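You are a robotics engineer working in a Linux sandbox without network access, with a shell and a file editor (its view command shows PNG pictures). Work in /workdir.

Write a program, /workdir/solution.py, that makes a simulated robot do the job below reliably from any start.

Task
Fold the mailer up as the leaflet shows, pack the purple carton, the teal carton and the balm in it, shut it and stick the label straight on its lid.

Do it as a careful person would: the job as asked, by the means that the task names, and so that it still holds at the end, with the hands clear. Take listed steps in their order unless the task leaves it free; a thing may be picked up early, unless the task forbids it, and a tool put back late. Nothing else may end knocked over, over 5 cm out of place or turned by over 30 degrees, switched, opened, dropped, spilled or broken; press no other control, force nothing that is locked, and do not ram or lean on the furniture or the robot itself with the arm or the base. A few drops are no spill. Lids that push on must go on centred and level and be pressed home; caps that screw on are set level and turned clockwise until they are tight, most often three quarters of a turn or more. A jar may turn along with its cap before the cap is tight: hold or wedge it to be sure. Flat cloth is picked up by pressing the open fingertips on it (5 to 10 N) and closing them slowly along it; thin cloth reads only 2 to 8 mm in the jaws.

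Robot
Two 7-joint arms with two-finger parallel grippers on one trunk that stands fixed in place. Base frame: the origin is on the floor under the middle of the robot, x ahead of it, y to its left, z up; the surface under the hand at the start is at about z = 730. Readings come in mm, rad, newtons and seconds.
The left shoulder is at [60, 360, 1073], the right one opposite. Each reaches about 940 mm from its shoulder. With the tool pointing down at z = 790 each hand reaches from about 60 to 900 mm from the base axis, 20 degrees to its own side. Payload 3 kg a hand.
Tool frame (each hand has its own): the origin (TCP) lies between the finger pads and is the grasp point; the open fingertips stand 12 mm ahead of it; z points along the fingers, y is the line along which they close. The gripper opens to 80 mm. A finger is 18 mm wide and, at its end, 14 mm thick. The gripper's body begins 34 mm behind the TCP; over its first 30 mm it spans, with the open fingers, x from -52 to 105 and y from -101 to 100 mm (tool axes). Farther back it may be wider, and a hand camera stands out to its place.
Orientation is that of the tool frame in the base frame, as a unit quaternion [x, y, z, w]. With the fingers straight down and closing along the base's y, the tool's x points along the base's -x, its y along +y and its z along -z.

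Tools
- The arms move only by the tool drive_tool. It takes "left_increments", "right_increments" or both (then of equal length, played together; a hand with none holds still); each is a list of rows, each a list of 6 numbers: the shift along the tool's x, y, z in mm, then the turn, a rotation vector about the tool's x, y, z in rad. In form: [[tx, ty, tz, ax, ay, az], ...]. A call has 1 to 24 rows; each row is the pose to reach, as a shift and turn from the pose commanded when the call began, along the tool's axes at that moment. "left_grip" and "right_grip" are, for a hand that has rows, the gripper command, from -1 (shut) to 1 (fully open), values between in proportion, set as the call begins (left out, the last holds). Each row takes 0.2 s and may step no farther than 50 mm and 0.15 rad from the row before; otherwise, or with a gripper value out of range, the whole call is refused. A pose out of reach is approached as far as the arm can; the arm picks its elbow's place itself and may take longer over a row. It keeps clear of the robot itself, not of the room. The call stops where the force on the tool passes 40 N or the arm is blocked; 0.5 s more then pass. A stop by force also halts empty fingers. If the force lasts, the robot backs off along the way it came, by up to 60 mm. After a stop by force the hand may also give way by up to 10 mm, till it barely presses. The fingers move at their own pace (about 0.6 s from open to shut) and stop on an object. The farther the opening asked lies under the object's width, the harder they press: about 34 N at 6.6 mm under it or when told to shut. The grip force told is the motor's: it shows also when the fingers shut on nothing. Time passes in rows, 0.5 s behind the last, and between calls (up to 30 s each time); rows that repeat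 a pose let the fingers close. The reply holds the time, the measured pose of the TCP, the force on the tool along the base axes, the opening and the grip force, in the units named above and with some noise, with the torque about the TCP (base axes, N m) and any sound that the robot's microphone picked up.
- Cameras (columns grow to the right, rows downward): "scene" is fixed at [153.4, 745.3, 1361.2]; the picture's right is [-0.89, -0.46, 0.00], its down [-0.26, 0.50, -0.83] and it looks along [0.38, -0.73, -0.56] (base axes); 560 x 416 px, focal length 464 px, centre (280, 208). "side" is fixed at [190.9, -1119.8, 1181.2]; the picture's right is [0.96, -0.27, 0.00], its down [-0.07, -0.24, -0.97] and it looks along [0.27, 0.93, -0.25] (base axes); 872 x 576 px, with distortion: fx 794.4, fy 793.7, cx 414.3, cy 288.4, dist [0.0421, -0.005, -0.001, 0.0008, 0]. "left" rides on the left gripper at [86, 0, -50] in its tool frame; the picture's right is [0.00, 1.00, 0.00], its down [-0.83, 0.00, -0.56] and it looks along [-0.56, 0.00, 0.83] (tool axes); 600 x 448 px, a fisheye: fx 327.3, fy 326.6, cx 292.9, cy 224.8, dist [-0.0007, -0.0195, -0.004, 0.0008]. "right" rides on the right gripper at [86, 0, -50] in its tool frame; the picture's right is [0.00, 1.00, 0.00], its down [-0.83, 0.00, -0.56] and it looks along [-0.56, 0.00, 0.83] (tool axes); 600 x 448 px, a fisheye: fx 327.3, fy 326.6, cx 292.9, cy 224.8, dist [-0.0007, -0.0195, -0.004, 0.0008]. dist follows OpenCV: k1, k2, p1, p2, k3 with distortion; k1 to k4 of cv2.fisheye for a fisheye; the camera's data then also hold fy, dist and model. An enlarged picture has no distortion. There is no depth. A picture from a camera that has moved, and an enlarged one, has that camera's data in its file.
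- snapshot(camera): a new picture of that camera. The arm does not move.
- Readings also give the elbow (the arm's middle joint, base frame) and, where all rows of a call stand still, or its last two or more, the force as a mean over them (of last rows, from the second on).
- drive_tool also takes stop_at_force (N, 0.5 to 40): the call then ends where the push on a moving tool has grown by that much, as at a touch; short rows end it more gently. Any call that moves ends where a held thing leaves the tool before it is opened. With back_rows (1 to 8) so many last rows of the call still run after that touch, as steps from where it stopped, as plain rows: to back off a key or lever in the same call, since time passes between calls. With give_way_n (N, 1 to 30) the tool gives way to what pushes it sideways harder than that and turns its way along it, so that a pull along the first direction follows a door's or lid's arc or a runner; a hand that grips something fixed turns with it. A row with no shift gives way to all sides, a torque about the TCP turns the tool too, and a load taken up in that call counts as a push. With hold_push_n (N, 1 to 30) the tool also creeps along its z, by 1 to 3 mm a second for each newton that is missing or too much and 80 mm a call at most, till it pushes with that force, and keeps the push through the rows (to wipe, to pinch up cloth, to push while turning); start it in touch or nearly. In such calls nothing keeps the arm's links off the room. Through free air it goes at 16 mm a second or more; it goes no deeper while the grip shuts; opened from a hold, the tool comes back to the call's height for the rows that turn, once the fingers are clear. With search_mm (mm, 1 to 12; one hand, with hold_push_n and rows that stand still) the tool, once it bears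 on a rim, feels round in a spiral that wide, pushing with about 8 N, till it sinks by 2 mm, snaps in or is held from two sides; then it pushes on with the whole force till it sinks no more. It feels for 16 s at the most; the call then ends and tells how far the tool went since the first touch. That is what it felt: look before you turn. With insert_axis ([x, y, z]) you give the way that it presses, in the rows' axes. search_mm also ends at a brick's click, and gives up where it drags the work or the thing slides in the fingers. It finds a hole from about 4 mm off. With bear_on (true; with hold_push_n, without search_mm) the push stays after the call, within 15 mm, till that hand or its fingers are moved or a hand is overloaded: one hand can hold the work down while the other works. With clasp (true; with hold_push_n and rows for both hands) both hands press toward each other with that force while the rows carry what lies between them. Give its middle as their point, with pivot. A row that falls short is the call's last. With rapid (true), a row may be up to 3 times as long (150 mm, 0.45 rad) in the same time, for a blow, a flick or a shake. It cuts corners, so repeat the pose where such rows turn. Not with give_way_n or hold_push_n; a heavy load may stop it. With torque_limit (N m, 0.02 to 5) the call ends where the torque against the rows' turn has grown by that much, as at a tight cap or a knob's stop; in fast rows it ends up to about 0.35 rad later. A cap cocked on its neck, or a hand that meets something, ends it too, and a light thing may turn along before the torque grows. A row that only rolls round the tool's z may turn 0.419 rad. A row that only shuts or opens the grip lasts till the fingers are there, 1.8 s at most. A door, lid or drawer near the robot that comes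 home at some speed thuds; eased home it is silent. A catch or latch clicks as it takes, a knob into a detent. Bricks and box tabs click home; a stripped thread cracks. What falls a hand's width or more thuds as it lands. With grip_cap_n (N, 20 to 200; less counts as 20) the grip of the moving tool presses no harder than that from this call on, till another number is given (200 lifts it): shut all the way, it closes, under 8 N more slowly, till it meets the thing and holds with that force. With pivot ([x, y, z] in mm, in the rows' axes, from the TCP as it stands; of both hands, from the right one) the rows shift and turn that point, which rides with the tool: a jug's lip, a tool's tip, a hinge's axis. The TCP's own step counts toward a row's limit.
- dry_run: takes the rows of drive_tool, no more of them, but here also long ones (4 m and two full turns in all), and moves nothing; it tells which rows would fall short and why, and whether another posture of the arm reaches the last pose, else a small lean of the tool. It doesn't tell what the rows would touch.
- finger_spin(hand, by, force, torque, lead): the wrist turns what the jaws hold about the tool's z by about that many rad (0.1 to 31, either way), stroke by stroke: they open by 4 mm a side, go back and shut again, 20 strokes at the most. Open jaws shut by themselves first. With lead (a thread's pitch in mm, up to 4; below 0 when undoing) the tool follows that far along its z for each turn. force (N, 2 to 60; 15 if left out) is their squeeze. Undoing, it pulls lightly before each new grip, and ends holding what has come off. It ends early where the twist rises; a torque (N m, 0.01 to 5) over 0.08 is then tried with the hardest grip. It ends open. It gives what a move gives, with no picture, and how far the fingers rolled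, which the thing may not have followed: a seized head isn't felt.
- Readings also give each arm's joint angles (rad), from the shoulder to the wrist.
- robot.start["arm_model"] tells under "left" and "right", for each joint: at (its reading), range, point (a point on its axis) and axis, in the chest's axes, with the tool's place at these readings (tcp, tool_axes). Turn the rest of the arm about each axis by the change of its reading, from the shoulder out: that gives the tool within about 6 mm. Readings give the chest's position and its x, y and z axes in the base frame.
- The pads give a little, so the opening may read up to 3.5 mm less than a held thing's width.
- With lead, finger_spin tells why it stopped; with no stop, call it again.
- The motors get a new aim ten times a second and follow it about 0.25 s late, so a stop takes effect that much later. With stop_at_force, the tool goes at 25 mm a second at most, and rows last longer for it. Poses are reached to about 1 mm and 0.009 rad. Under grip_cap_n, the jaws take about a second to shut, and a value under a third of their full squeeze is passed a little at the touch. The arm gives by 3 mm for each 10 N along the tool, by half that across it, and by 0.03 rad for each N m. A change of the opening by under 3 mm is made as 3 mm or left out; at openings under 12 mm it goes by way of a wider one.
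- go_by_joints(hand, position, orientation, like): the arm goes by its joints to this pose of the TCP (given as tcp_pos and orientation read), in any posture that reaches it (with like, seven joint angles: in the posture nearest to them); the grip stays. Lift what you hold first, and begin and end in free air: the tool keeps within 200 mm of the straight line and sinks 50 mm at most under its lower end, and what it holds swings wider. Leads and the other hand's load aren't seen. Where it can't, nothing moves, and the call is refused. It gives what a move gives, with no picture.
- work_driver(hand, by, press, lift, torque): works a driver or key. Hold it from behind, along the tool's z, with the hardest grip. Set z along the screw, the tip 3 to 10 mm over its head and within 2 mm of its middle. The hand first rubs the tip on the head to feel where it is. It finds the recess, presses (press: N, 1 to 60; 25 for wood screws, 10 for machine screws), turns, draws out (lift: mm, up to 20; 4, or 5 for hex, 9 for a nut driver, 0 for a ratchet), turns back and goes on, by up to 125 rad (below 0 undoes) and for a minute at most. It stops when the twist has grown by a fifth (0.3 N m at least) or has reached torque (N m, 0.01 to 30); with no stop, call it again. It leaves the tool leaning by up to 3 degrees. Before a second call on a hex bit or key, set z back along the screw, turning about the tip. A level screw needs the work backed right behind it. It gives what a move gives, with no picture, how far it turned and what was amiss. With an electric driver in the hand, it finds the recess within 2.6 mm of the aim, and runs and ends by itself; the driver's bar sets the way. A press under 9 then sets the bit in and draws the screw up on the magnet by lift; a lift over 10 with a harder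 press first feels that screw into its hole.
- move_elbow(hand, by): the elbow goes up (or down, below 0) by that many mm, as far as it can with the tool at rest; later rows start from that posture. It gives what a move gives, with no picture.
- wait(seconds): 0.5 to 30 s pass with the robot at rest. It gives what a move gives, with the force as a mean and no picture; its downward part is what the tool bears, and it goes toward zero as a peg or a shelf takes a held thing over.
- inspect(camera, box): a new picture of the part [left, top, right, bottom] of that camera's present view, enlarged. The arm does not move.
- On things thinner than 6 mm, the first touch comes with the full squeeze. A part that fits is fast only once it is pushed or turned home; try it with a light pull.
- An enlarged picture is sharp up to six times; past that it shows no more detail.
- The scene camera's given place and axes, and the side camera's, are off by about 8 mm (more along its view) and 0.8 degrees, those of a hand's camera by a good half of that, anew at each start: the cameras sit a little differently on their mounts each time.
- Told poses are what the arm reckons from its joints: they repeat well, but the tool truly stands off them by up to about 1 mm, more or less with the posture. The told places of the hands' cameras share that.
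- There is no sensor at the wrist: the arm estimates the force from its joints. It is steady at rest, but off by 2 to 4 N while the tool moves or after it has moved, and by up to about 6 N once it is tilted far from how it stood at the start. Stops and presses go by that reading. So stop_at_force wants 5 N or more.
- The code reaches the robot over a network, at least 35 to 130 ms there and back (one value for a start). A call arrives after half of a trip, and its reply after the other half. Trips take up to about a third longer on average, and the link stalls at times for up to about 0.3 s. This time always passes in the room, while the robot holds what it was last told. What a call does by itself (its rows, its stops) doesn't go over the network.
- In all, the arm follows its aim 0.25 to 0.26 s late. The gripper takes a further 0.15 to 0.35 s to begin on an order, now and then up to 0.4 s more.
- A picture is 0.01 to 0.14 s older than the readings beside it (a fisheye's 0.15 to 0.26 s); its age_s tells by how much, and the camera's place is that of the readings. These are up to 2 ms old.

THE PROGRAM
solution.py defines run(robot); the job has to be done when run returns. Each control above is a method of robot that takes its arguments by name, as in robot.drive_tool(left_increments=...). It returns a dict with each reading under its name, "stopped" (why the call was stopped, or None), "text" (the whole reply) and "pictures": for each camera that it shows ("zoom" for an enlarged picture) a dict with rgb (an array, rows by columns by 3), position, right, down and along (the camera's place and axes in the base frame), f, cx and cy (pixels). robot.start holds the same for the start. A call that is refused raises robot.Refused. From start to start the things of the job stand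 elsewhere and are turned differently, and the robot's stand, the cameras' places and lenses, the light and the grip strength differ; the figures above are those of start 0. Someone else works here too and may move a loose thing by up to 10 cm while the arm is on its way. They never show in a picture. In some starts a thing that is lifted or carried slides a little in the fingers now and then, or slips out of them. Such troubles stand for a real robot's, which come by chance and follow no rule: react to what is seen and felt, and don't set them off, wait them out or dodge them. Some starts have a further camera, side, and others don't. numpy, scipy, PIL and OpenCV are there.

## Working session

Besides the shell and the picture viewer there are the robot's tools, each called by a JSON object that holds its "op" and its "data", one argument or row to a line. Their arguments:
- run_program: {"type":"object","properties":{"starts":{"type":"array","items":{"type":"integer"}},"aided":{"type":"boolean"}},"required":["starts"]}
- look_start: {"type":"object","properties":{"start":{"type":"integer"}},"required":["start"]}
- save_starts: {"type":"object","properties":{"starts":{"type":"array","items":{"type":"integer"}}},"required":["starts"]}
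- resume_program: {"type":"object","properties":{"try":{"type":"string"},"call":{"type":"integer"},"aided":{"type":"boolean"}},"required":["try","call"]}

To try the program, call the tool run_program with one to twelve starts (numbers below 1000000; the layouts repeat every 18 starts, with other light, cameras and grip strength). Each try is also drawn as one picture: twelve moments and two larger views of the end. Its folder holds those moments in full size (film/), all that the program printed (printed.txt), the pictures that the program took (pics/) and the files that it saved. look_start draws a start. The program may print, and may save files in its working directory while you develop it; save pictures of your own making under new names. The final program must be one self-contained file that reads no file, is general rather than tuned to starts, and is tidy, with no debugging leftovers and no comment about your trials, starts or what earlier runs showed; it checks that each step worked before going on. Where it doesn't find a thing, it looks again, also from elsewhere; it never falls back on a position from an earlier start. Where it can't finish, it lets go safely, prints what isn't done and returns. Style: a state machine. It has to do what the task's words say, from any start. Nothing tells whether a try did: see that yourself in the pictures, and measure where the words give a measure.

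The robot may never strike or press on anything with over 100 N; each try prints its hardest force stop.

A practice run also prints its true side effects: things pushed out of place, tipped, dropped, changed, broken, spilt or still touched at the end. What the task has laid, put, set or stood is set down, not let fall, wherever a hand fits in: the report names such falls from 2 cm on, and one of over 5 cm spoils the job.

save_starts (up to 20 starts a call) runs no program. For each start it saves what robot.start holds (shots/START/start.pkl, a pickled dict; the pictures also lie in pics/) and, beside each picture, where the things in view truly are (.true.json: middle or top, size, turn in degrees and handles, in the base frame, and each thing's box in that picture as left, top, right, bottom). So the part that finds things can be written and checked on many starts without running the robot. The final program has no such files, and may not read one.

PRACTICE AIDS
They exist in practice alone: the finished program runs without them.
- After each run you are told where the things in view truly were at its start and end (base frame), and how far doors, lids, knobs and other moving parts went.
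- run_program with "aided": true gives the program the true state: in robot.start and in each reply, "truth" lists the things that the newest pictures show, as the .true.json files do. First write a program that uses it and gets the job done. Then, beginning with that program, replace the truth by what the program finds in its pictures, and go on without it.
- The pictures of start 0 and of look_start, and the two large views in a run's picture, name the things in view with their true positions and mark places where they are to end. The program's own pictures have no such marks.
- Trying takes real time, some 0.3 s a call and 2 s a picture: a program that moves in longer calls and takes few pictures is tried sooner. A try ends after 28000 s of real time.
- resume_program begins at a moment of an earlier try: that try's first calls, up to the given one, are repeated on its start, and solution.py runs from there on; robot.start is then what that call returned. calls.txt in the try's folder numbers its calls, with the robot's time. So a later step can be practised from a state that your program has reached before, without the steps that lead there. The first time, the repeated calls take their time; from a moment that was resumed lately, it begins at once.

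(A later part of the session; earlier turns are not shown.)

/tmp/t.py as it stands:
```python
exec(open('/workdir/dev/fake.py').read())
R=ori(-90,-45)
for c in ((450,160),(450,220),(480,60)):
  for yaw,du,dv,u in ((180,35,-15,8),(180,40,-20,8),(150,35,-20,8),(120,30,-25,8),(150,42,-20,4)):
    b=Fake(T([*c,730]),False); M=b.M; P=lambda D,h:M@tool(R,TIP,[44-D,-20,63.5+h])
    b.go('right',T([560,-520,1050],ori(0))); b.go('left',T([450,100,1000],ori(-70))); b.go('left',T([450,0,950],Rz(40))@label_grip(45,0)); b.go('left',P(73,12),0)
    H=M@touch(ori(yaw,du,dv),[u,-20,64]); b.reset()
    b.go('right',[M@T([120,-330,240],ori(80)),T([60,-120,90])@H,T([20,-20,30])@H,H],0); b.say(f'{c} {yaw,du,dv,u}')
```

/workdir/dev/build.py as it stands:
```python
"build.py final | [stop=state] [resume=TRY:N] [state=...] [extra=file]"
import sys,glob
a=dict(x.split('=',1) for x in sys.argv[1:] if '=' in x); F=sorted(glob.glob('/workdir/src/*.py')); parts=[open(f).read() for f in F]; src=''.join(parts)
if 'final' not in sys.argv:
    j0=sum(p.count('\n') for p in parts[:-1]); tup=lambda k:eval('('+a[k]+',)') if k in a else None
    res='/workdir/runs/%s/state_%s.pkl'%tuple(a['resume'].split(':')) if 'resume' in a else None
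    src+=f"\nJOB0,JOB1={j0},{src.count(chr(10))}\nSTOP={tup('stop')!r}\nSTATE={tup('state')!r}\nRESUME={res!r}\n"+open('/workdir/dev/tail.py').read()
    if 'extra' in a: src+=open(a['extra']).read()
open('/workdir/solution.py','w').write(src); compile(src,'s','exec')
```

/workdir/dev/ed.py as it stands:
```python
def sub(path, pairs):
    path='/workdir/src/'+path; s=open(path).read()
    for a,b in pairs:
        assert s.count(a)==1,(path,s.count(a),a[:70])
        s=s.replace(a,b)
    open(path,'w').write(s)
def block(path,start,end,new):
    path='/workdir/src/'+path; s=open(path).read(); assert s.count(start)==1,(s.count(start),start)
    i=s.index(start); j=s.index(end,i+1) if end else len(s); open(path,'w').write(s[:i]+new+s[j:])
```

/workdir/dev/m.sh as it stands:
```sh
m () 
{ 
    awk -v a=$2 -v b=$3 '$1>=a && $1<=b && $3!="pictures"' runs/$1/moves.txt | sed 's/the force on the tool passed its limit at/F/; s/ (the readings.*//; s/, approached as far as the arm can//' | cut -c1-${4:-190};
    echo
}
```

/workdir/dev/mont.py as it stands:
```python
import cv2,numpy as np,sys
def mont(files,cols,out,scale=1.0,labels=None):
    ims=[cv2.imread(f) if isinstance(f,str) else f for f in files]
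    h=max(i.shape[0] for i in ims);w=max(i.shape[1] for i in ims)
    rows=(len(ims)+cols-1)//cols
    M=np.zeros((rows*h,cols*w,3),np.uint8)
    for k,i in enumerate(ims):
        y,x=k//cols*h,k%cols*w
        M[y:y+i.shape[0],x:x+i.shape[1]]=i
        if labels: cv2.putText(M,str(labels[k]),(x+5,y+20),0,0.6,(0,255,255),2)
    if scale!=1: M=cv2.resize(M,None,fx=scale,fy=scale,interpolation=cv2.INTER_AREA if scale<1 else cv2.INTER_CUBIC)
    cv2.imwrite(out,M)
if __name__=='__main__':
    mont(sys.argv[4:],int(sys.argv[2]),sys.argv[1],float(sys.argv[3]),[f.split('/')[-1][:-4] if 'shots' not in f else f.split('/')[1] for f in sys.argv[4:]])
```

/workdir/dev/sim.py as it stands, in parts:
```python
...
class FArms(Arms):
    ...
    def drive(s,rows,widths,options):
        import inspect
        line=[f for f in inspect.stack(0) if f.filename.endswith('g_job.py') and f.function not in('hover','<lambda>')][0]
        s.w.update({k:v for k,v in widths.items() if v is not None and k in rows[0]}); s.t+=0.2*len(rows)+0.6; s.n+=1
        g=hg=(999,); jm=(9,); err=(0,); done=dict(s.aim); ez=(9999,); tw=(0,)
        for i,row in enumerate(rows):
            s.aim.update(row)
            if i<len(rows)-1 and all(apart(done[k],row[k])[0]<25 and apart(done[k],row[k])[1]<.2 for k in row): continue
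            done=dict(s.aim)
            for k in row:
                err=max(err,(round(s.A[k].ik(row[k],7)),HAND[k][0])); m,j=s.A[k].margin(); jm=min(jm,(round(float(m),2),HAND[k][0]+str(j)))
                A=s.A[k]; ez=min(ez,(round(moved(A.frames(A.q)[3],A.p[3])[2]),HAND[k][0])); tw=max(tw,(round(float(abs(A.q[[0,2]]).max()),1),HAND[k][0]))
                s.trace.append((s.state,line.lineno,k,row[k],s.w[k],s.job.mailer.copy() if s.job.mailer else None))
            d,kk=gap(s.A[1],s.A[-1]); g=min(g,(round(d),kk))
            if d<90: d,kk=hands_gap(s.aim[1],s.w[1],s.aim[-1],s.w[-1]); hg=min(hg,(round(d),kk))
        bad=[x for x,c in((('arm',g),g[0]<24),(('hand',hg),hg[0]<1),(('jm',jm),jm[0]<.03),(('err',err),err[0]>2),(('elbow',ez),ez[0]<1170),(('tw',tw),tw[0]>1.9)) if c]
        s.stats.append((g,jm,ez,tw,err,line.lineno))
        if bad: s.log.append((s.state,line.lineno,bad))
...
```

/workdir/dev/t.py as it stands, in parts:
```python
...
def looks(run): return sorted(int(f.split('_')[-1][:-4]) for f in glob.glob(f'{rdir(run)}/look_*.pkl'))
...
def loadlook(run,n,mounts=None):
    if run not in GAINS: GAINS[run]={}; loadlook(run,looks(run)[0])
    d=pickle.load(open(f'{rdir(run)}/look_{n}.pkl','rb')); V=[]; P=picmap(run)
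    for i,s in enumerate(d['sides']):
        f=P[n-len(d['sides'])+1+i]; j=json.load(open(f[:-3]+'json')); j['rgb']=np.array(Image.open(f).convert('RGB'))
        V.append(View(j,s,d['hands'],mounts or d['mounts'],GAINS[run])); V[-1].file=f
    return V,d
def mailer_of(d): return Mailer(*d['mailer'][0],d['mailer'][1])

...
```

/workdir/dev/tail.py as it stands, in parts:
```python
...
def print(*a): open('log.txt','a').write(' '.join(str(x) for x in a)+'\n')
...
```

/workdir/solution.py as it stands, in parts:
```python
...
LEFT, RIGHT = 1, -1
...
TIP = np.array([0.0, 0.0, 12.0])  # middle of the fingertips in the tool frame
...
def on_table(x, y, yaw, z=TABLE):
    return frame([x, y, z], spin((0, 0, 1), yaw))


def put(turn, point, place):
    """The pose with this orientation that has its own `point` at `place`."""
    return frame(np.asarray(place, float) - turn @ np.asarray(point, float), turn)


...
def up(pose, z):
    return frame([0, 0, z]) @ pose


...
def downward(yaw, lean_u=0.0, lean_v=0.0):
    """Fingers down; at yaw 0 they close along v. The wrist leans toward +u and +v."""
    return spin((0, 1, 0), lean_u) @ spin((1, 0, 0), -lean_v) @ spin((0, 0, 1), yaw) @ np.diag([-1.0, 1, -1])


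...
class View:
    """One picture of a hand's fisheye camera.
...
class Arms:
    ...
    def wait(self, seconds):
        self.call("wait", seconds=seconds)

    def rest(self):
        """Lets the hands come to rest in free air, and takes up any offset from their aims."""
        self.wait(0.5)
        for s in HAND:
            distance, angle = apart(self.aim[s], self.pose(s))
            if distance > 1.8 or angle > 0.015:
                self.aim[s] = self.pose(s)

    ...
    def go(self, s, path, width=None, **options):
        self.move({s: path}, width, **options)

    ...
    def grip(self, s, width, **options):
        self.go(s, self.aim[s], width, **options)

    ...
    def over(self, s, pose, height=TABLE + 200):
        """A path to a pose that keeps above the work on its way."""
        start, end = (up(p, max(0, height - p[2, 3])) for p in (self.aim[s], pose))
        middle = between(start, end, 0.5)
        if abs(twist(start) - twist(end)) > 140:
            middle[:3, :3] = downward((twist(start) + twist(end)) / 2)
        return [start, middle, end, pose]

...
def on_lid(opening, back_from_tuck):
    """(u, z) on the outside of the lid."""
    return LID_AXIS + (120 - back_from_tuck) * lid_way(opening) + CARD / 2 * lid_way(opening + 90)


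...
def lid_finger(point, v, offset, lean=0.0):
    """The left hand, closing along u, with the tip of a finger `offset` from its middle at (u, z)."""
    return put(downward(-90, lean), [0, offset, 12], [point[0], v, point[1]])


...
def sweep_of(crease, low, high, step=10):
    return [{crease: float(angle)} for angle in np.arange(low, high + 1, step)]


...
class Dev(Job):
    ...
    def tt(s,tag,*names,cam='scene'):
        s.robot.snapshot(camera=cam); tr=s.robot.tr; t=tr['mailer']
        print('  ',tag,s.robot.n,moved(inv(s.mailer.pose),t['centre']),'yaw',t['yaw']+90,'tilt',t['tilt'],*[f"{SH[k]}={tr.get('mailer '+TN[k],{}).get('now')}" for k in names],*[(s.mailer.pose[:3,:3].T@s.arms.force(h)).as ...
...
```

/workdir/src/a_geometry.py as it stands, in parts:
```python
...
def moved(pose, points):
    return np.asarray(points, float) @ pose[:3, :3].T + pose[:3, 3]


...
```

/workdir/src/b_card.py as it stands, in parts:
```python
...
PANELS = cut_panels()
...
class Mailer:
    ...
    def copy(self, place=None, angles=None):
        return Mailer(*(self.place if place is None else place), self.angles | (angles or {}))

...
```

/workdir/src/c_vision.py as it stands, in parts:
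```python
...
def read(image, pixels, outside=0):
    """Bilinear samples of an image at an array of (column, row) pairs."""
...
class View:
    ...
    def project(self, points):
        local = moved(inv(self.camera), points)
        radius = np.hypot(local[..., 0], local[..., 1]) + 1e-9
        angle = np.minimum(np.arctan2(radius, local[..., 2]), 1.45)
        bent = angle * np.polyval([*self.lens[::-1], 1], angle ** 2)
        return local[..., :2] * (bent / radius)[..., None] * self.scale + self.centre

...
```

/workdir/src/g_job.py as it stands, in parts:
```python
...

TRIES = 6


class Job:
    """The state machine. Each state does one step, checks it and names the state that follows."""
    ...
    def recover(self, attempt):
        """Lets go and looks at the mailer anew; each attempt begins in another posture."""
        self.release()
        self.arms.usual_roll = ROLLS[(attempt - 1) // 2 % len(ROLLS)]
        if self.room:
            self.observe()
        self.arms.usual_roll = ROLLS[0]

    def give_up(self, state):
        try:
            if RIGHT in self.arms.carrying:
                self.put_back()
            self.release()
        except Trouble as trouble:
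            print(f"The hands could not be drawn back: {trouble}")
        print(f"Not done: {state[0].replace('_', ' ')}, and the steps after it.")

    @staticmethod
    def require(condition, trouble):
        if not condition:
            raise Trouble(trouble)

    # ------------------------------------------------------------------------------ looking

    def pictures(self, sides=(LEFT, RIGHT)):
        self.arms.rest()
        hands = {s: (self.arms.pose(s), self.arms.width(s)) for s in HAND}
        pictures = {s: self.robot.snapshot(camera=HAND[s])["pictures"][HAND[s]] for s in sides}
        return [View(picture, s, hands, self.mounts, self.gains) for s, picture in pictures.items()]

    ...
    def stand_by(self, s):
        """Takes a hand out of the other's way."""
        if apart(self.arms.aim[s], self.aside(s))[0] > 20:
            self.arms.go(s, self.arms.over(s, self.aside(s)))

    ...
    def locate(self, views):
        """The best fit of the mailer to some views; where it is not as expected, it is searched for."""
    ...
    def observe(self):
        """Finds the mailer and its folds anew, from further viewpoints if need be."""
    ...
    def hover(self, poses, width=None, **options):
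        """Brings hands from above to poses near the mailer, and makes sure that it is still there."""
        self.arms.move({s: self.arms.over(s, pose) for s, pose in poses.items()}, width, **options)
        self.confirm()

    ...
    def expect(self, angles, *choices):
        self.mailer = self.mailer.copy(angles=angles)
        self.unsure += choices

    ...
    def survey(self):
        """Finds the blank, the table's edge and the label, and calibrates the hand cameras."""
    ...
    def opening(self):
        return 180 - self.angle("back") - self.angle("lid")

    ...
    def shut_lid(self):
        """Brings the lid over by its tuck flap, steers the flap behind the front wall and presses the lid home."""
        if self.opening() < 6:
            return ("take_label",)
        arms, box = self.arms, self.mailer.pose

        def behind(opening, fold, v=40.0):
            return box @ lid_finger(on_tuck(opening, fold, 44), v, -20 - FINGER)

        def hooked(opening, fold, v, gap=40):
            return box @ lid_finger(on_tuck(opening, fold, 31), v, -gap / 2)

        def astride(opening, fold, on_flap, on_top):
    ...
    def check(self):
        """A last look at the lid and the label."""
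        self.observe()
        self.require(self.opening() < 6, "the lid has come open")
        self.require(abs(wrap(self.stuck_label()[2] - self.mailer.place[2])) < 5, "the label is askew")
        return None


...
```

```bash
cd /workdir && cat >> dev/t.py <<'E'

def topdown(view,pose,u0,u1,v0,v1,k=2,z=3,outline=True):
    "picture of the plane z in a frame: right = -v, up = +u"
    U,Vv=np.meshgrid(np.arange(u1,u0,-1/k),np.arange(v1,v0,-1/k),indexing='ij')
    px=view.project(moved(pose,np.dstack([U,Vv,np.full(U.shape,z)])))
    im=np.clip(read(view.rgb,px)*(0.4+0.6*read(view.clear,px))[...,None],0,255).astype(np.uint8)[:,:,::-1].copy()
    if outline:
        for p in PANELS.values():
            cv2.polylines(im,[np.array([((v1-v)*k,(u1-u)*k) for u,v in p.outline]).astype(np.int32)],True,(255,255,0),1)
    return im
E
cat > /tmp/a.py <<'E'
exec(open('/workdir/dev/t.py').read())
ims=[];L=[]
for run,box in [('089_start4',(100,500,-200,200)),('080_start11',(-150,250,80,480)),('089_start13',(-150,250,80,480)),('097_start10',(100,500,-200,200))]:
    ls=looks(run); print(run,ls[:8])
    _,d=loadlook(run,ls[4]); M=mailer_of(d); mo=d['mounts']
    for n in (ls[1],ls[3],ls[5]):
        V,d=loadlook(run,n,mo)
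        if n==ls[5]:
            J=Job.__new__(Job); J.mailer=mailer_of(d); J.unsure=[]; M=J.locate(V).mailer
        ims.append(topdown(V[0],M.pose,*box,k=1.3)); L.append(f'{run} {n} {M.place}')
mont(ims,3,'v/a.png',1,L)
E
python /tmp/a.py
```

```text
089_start4 [4, 8, 12, 16, 20, 29, 34, 52]
080_start11 [4, 8, 12, 16, 20, 29, 33, 41]
089_start13 [4, 8, 12, 16, 20, 30, 35, 64]
097_start10 [4, 8, 12, 16, 20, 30, 35, 44]
```

View /workdir/v/a.png

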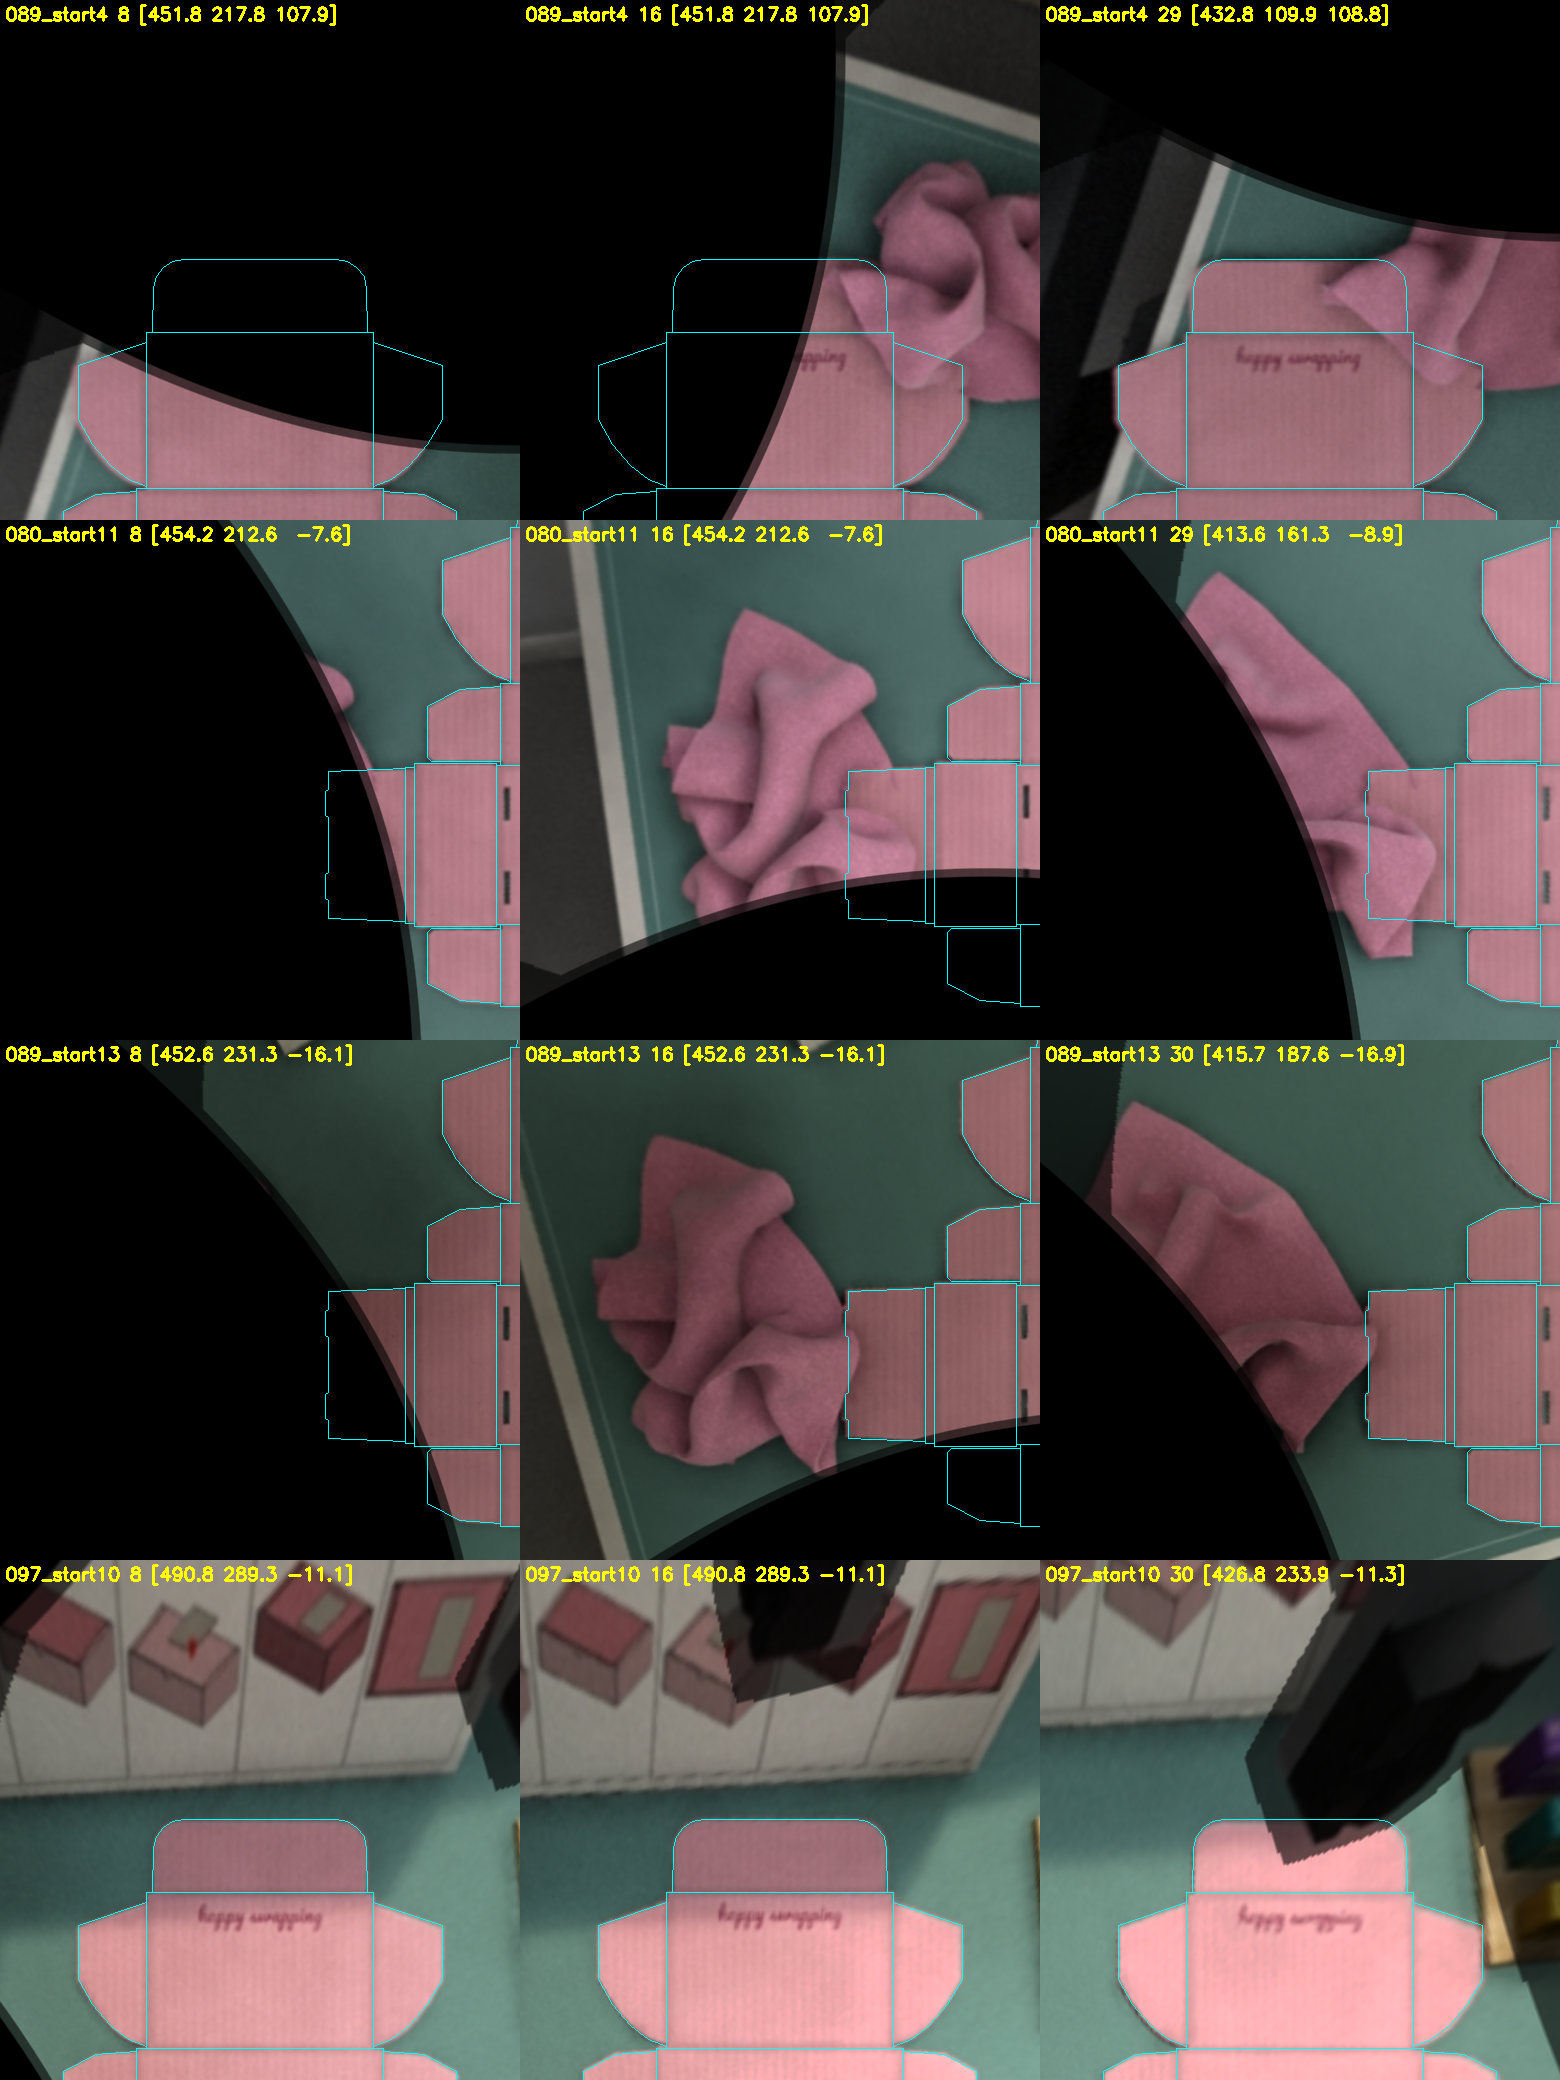

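```bash
cd /workdir && . dev/m.sh; m 087_start11 31 70 170; m 088_start11 31 70 170; m 089_start13 31 56 170; m 089_start4 30 86 150; cat runs/088_start11/log.txt | cut -c1-200; cat dev/last_exp.py | head -40
```

```text
32 38 pull_off_cloth 219  L[45 244 90] F[-1 -2 3] w79.9 R[-2 28 93] F[-1 0 -1] w79.9
36 42 pull_off_cloth 220  L[46 244 10] F[-2 2 15] w79.9
37 44 pull_off_cloth 221  L[45 245 10] F[-4 2 17] w7.6
38 45 pull_off_cloth 222  L[46 245 13] F[-1 1 3] w4.7
39 46 pull_off_cloth 223  R[-2 27 9] F[0 0 1] w79.9
40 48 pull_off_cloth 223  R[-2 27 2] F[-1 1 18] w79.9
43 53 pull_off_cloth 226  L[51 271 14] F[-5 -10 6] w4.3
46 57 pull_off_cloth 226  L[57 294 14] F[0 1 4] w4.3 stopped in row 19 (right hand): F 44 N
47 58 pull_off_cloth 226  R[-2 28 2] F[1 -2 19] w79.9
48 60 pull_off_cloth 226  L[57 301 12] F[-2 -3 6] w4.3
49 60 pull_off_cloth 226  L[57 302 13] F[-2 -4 5] w4.3
52 64 pull_off_cloth 226  L[62 320 13] F[0 -2 4] w4.3 stopped in row 17 (right hand): F 48 N
53 66 pull_off_cloth 226  R[-2 29 2] F[1 0 20] w79.9
54 67 pull_off_cloth 226  L[63 325 13] F[-1 -4 4] w4.3
55 68 pull_off_cloth 226  L[64 330 13] F[-2 -6 5] w4.3
58 70 pull_off_cloth 226  L[66 334 14] F[-2 -2 2] w4.3 stopped in row 6 (right hand): F 40 N
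59 72 pull_off_cloth 226  R[-2 29 2] F[2 2 17] w79.9
60 73 pull_off_cloth 226  L[66 339 13] F[-2 -5 5] w4.3
61 75 pull_off_cloth 226  L[67 347 13] F[-1 -1 4] w4.3 stopped in row 9 (right hand): F 40 N
62 76 pull_off_cloth 226  R[-2 29 2] F[2 2 18] w79.9
63 77 pull_off_cloth 226  L[69 353 13] F[-2 -1 4] w4.3
64 79 pull_off_cloth 226  L[71 360 13] F[-3 -6 5] w4.3
67 82 pull_off_cloth 228  L[71 359 14] F[-1 -2 3] w79.6
68 83 pull_off_cloth 229  L[71 361 102] F[-3 0 0] w79.9 R[-4 25 82] F[-1 0 -1] w79.9
69 86 withdraw 97  L[17 199 260] F[-2 0 0] w79.9 R[74 -198 259] F[0 2 -1] w79.9

32 38  0  L[50 267 91] F[-1 -1 3] w79.9 R[-3 28 94] F[-1 0 0] w79.9
36 42  0  L[51 266 9] F[-1 0 16] w79.9
37 44  0  L[51 267 9] F[-5 1 17] w4.0
38 45  0  L[50 267 13] F[0 2 3] w3.2
39 46  0  R[-2 28 9] F[0 0 1] w79.9
40 49  0  R[-2 27 2] F[-1 -2 28] w79.9
43 52  0  L[52 275 12] F[-2 -2 5] w2.9
44 55  0  L[54 283 12] F[-1 -1 4] w2.5
45 58  0  L[55 292 11] F[-2 -3 6] w2.5
46 62  0  L[57 299 11] F[0 -1 4] w2.5
47 65  0  L[59 308 11] F[-2 -3 4] w2.5
48 68  0  L[61 316 11] F[0 -1 3] w2.5
49 71  0  L[63 324 11] F[-3 -2 4] w2.5
50 74  0  L[64 330 12] F[-1 -9 4] w2.5
51 76  0  L[60 333 16] F[-3 0 1] w2.5 stopped in row 5 (right hand): F 54 N
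52 77  0  R[-1 28 2] F[2 0 27] w79.9
53 78  0  L[58 338 22] F[-2 -2 0] w2.5
54 80  0  L[65 338 12] F[-3 -2 4] w2.5
55 84  0  L[68 346 12] F[-2 -3 5] w2.5
56 87  0  L[69 353 13] F[-4 -4 6] w2.5
57 90  0  L[71 357 13] F[-2 -9 6] w2.5
58 93  0  L[71 364 13] F[-3 -7 5] w2.5
59 96  0  L[73 367 13] F[-2 -13 6] w2.5
60 99  0  L[73 374 13] F[-3 -2 7] w0.0
61 102  0  L[76 382 13] F[1 -1 6] w0.0
64 105  0  L[76 382 16] F[-1 0 0] w79.9
65 107  0  L[75 381 100] F[-2 -2 2] w79.9 R[-5 23 78] F[0 -1 0] w79.9
66 110 withdraw 97  L[16 198 260] F[-2 -2 0] w79.9 R[73 -198 260] F[-1 2 -1] w79.9

32 36 pull_off_cloth 219  L[23 253 90] F[-2 1 2] w80.1 R[-40 40 93] F[0 0 1] w80.1
36 40 pull_off_cloth 220  L[24 252 5] F[-3 0 5] w80.1
37 46 pull_off_cloth 221  L[24 253 6] F[-1 3 4] w6.4
38 47 pull_off_cloth 222  L[23 253 12] F[-2 0 -2] w6.2
39 48 pull_off_cloth 223  R[-40 40 10] F[0 0 2] w80.1
40 50 pull_off_cloth 223  R[-40 40 3] F[0 -1 25] w79.8
41 52 pull_off_cloth 224  L[26 261 11] F[-1 2 1] w6.2 stopped in row 10 (right hand): F 40 N
42 54 pull_off_cloth 224  R[-39 41 3] F[1 1 25] w80.1
43 55 pull_off_cloth 224  L[27 265 11] F[-3 -4 -1] w6.2
44 57 pull_off_cloth 224  L[28 268 10] F[-1 2 1] w6.2 stopped in row 6 (right hand): F 48 N
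45 58 pull_off_cloth 224  R[-39 42 3] F[1 4 26] w79.8
46 59 pull_off_cloth 224  L[30 273 11] F[-3 -2 1] w6.2
47 61 pull_off_cloth 224  L[32 277 11] F[-2 2 0] w6.2 stopped in row 7 (right hand): F 51 N
48 62 pull_off_cloth 224  R[-38 42 3] F[1 4 26] w80.1
49 64 pull_off_cloth 224  L[32 283 11] F[-2 -5 -1] w6.2
50 70 pull_off_cloth 224  L[41 313 9] F[-2 2 3] w6.2 stopped in row 24 (right hand): F 64 N
51 71 pull_off_cloth 224  R[-38 43 3] F[0 7 21] w79.8
52 72 pull_off_cloth 224  L[43 318 12] F[0 -1 -2] w6.2
53 74 pull_off_cloth 224  L[44 320 11] F[-2 1 0] w6.2 stopped in row 6 (right hand): F 66 N
56 75 release 41  L[44 320 11] F[-1 1 0] w30.2

31 36 pull_off_cloth 219  L[291 -105 91] F[-1 0 1] w80.0 R[189 93 94] F[0 1 1] w80.0
35 40 pull_off_cloth 220  L[290 -105 6] F[-1 2 9] w79.6
36 44 pull_off_cloth 221  L[290 -105 6] F[-4 -2 7] w9.6
37 45 pull_off_cloth 222  L[290 -104 12] F[-1 -1 -1] w9.4
38 46 pull_off_cloth 223  R[189 92 9] F[-1 2 2] w80.0
39 48 pull_off_cloth 223  R[189 92 3] F[1 1 24] w80.0
40 53 pull_off_cloth 224  L[303 -131 11] F[-11 17 -2] w9.6
41 57 pull_off_cloth 224  L[313 -151 11] F[-1 0 0] w9.2 stopped in row 17 (right hand): F 40 N
42 58 pull_off_cloth 224  R[190 88 3] F[1 -6 22] w80.0
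43 60 pull_off_cloth 224  L[317 -157 12] F[-5 7 1] w9.2
44 65 pull_off_cloth 224  L[334 -189 11] F[-3 5 1] w9.2
45 68 pull_off_cloth 224  L[338 -198 10] F[-13 16 2] w9.6
46 70 pull_off_cloth 225  L[336 -196 10] F[-2 0 1] w80.0
47 72 pull_off_cloth 226  L[343 -205 101] F[-2 -1 0] w80.0 R[186 95 80] F[-1 0 0] w80.0
48 76 withdraw 97  L[221 -93 260] F[-1 0 1] w80.0 R[-159 36 259] F[0 1 0] w80.0
49 77 withdraw 100  L[220 -93 260] F[-1 0 1] w80.0 q[0.05, -0.39, -0.02, 2.67, -0.01, 0.86, -1.36]
54 81 drag 251  L[153 -41 91] F[-2 0 2] w39.8 R[-93 41 90] F[-1 1 1] w40.0
58 84 drag 252  L[153 -41 10] F[-2 0 1] w39.8 R[-93 41 9] F[0 1 0] w40.0
59 85 drag 253  L[153 -41 3] F[0 3 16] w40.2 R[-93 41 3] F[-3 4 9] w40.2
60 88 drag 254  L[86 3 4] F[7 -4 14] w39.6 R[-157 86 3] F[7 -3 10] w40.0
61 89 drag 256  L[153 -41 60] F[-2 0 0] w39.8 R[-93 42 59] F[-1 1 1] w40.0
62 91 withdraw 97  L[225 -81 260] F[-3 1 -1] w80.0 R[-156 47 259] F[0 1 1] w80.0
63 92 withdraw 100  L[224 -81 260] F[-2 2 0] w80.0 q[0.05, -0.38, 0.0, 2.67, 0.0, 0.86, -1.34]
68 96 pull_off_cloth 219  L[282 -104 90] F[0 0 1] w80.0 R[153 76 93] F[-2 1 1] w80.0
72 100 pull_off_cloth 220  L[282 -104 5] F[0 0 5] w79.6
73 103 pull_off_cloth 221  L[282 -104 5] F[-1 -1 4] w10.6
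74 104 pull_off_cloth 222  L[282 -104 11] F[-1 -1 -1] w10.6
75 105 pull_off_cloth 223  R[153 76 9] F[0 0 0] w80.0
76 107 pull_off_cloth 223  R[153 76 3] F[-4 3 28] w80.0
77 112 pull_off_cloth 224  L[301 -130 11] F[-7 9 -1] w10.4
78 118 pull_off_cloth 224  L[323 -162 13] F[-3 1 1] w10.2
79 123 pull_off_cloth 224  L[344 -191 13] F[-3 2 0] w10.2
80 124 pull_off_cloth 224  L[347 -196 12] F[-2 3 2] w10.2
81 126 pull_off_cloth 225  L[347 -196 12] F[-1 2 1] w80.0
82 128 pull_off_cloth 226  L[347 -196 101] F[-1 1 1] w80.0 R[150 78 79] F[1 1 -1] w80.0
83 131 withdraw 97  L[224 -80 260] F[-1 0 0] w80.0 R[-153 52 259] F[-1 1 1] w80.0

[31 35s/59] exp
[480.7 355.4] 69.26547464409275 [42.4 232.5 -730.0]
   towel pinched 42 [508.0, 438.0, 746.0] [415.0, 130.0, 731.0] -102.0 [0.6 1.4 2.8] [-1.5 -1.9 27.8] 3.2
0 44 [-2.4 -2.0 4.8] [-0.9 -1.2 27.0] 2.9
1 52 [-1.1 -0.6 3.8] [-1.3 -1.8 27.8] 2.5
2 61 [-2.7 -2.6 5.9] [-1.6 -2.0 28.4] 2.5
3 69 [-0.1 -1.1 4.4] [-1.4 -1.2 27.3] 2.5
4 78 [-2.4 -2.6 4.0] [-1.4 -1.6 27.8] 2.5
5 86 [-0.4 -1.4 3.4] [-1.1 -1.4 27.4] 2.5
6 95 [-3.6 -1.3 3.6] [-1.8 -2.5 29.3] 2.5
7 103 [-2.0 -8.5 4.3] [-1.2 -0.4 27.0] 2.5
   ! 51  0 stopped in row 5 (right hand): the force on the tool passed its limit at 54 N (the readings are from after the stop); the commanded pose is now the measured one
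8 108 [-3.3 -1.4 4.4] [1.6 -0.6 27.0] 2.5
9 116 [-1.9 -2.5 5.1] [1.8 0.1 26.5] 2.5
10 124 [-4.6 -3.3 5.5] [1.0 2.1 26.2] 2.5
11 131 [-3.0 -8.9 6.4] [1.2 2.1 25.8] 2.5
12 136 [-4.1 -6.4 4.6] [0.3 -0.2 26.8] 2.5
13 142 [-3.8 -12.4 6.5] [0.2 0.1 26.8] 2.5
14 145 [-3.2 -1.7 6.8] [2.1 2.4 26.9] 0.0
15 153 [1.0 -1.0 6.4] [2.1 2.0 27.2] 0.0
   towel pulled 63 [516.0, 466.0, 744.0] [423.0, 165.0, 731.0] -102.0 [1.0 -1.0 6.4] [2.1 2.0 27.2] 0.0
   see 69 [420.0 162.7 -12.6] s0.94 d0.3 err[-1.0 0.7 0.4]
   towel look 5 [477.0 398.0] 71 [516.0, 466.0, 744.0] [421.0, 162.0, 732.0] -103.0 [-1.7 -1.5 -0.2] [-0.8 1.8 -1.1] 79.9
   towel [[494.0, 440.0, 747.0]] [[516.0, 466.0, 744.0]]
END [73 111s/491]
import numpy as np, cv2, math, time, re
np.set_printoptions(suppress=True,linewidth=200,formatter={'float_kind':lambda x:'%.1f'%x})
from scipy.spatial.transform import Rotation as Rot

T_0=time.time()
DOWN=np.diag([-1.,1,-1])
def Rz(d): return Rot.from_euler('z',d,degrees=True).as_matrix()
def Ry(d): return Rot.from_euler('y',d,degrees=True).as_matrix()
def Rx(d): return Rot.from_euler('x',d,degrees=True).as_matrix()
def T(p=(0,0,0),R=None):
    m=np.eye(4); m[:3,3]=p
    if R is not None: m[:3,:3]=R
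    return m
def tool(R,point,at):
    "pose with tool point `point` at place `at`"
    return T(np.asarray(at,float)-R@np.asarray(point,float),R)
inv=np.linalg.inv
def sind(a): return math.sin(math.radians(a))
def cosd(a): return math.cos(math.radians(a))
def grip(w): return float(np.clip(w/40-1,-1,1))
HANDS=('left','right')
KNOWN=['t','chest position','chest axes']+[h+x for h in HANDS for x in ('_tcp_pos','_orientation','_ft_force','_wrist_torque','_gripper_width','_gripper_force','_joint angles','_elbow'," joints allow a turn about the tool's z of")]
def print(*a):
    open('log.txt','a').write(' '.join(str(x) for x in a)+'\n')
def between(A,B,t):
    rv=Rot.from_matrix(A[:3,:3].T@B[:3,:3]).as_rotvec()
    return T(A[:3,3]+(B[:3,3]-A[:3,3])*t,A[:3,:3]@Rot.from_rotvec(rv*t).as_matrix())
def apart(A,B):
    return np.linalg.norm(A[:3,3]-B[:3,3]),Rot.from_matrix(A[:3,:3].T@B[:3,:3]).magnitude()
class Bot:
    def __init__(s,robot):
        s.r=robot; s.last=robot.start
        s.cmd={h:s.pose(h) for h in HANDS}
        s.tr={}; s.note(robot.start); s.M=np.eye(4)
    def note(s,r):
        if 'left_tcp_pos' in r: s.last=r
        s.fresh=[t['name'] for t in r.get('truth',[])]
        for t in r.get('truth',[]): s.tr[t['name']]=t
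        return r
    def pose(s,h): return T(s.last[h+'_tcp_pos'],Rot.from_quat(s.last[h+'_orientation']).as_matrix())
```

```bash
cd /workdir && python - <<'E'
exec(open('dev/ed.py').read())
sub('g_job.py',[
('''        """Brings the lid over by its tuck flap, steers the flap behind the front wall and presses the lid home."""
        if self.opening() < 6:
            return ("take_label",)
''','''        """Brings the lid over by its tuck flap, steers the flap behind the front wall and presses the lid home."""
        if self.opening() < 25:
            return ("press_lid", "take_label")
'''),
('''        self.observe()
        self.require(self.opening() < 6, "the lid does not stay shut")
        return ("take_label",)
''','''        self.observe()
        self.require(self.opening() < AJAR, "the lid does not stay shut")
        return ("take_label",)

    def press_lid(self, *then):
        """Presses a lid home that stands ajar."""
        if self.opening() >= AJAR:
            arms, box = self.arms, self.mailer.pose
            path = [box @ lid_finger(on_lid(a, 25), 40, 0) for a in (self.opening() + 10, 0, -3)]
            self.hover({LEFT: up(path[0], 40)}, 0)
            arms.go(LEFT, path, step=4)
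            arms.wait(3)
            arms.go(LEFT, path[::-1], step=4)
            self.expect({"lid": 90, "back": 90}, sweep_of("lid", 40, 90))
            self.observe()
            self.require(self.opening() < AJAR, "the lid does not stay shut")
        return then
'''),
('''        self.require(self.opening() < 6, "the lid has come open")
''','''        if self.opening() >= AJAR:
            return ("press_lid", "check")
'''),
('TRIES = 6\n','TRIES = 6\nAJAR = 10  # the least opening of the lid that shows in the outline of the box\n'),
])
E
mkdir -p exp; cat > exp/a.py <<'E'

def zoom(s,cam,point,size):
    "enlarged picture about a point"
    p=s.robot.snapshot(camera=cam)['pictures'][cam]
    if cam in('left','right'):
        side=LEFT if cam=='left' else RIGHT
        px=View(p,side,{},s.mounts,s.gains).project(np.array(point,float))
    else:
        d=np.array(point)-p['position']; px=np.array([d@p['right'],d@p['down']])/(d@p['along'])*p['f']+[p['cx'],p['cy']]
    r=size/np.linalg.norm(np.array(point)-p['position'])*p['f']; H,W=p['rgb'].shape[:2]
    box=[int(max(0,px[0]-r)),int(max(0,px[1]-r*.75)),int(min(W,px[0]+r)),int(min(H,px[1]+r*.75))]
    try: s.robot.inspect(camera=cam,box=box); print('   zoom',cam,s.robot.n)
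    except s.robot.Refused as e: print('   nozoom',cam,box,e)
def layout(s):
    y=s.mailer.place[2]; return 4 if y>90 else 11 if y>-12 else 13
def exp(s):
    s.survey(); A=s.arms; M=s.mailer.pose; L=layout(s)
    pt,b={13:((20,226),90),11:((22,226),90),4:((235,-125),-50)}[L]
    c=moved(M,[*pt,0]); b+=s.mailer.place[2]
    def hand(out,z,lean=0,yaw=-90): return on_table(*c[:2],b-90)@put(downward(yaw,0,lean),TIP,[0,out,z])
    s.stand_by(RIGHT)
    A.go(LEFT,A.over(LEFT,hand(24,70,0,90)),80); A.rest()
    zoom(s,'left',c,80); zoom(s,'scene',c,100)
    A.go(LEFT,hand(24,5,0,90),step=8); A.grip(LEFT,0)
    for out,z in((24,30),(15,60),(0,110)):
        A.go(LEFT,hand(out,z,0,90),step=6); A.rest(); q=c+[0,0,z-25]
        zoom(s,'left',q,60); zoom(s,'scene',q,100); s.tt('up',('outer',1),('top',1),('inner',1))
    for k in range(2):
        A.go(LEFT,[hand(o,110+dz,0,90) for o,dz in [(0,25),(0,-15)]*4],step=45); A.rest(); s.tt('shake',('outer',1),('top',1),('inner',1))
    zoom(s,'left',q,60); zoom(s,'scene',q,100)
Dev.exp=exp
E
python dev/build.py state="'exp'" extra=exp/a.py && sed -i 's/^TRIES = 6/TRIES = 1/' solution.py && echo ok
```

```text
ok
```

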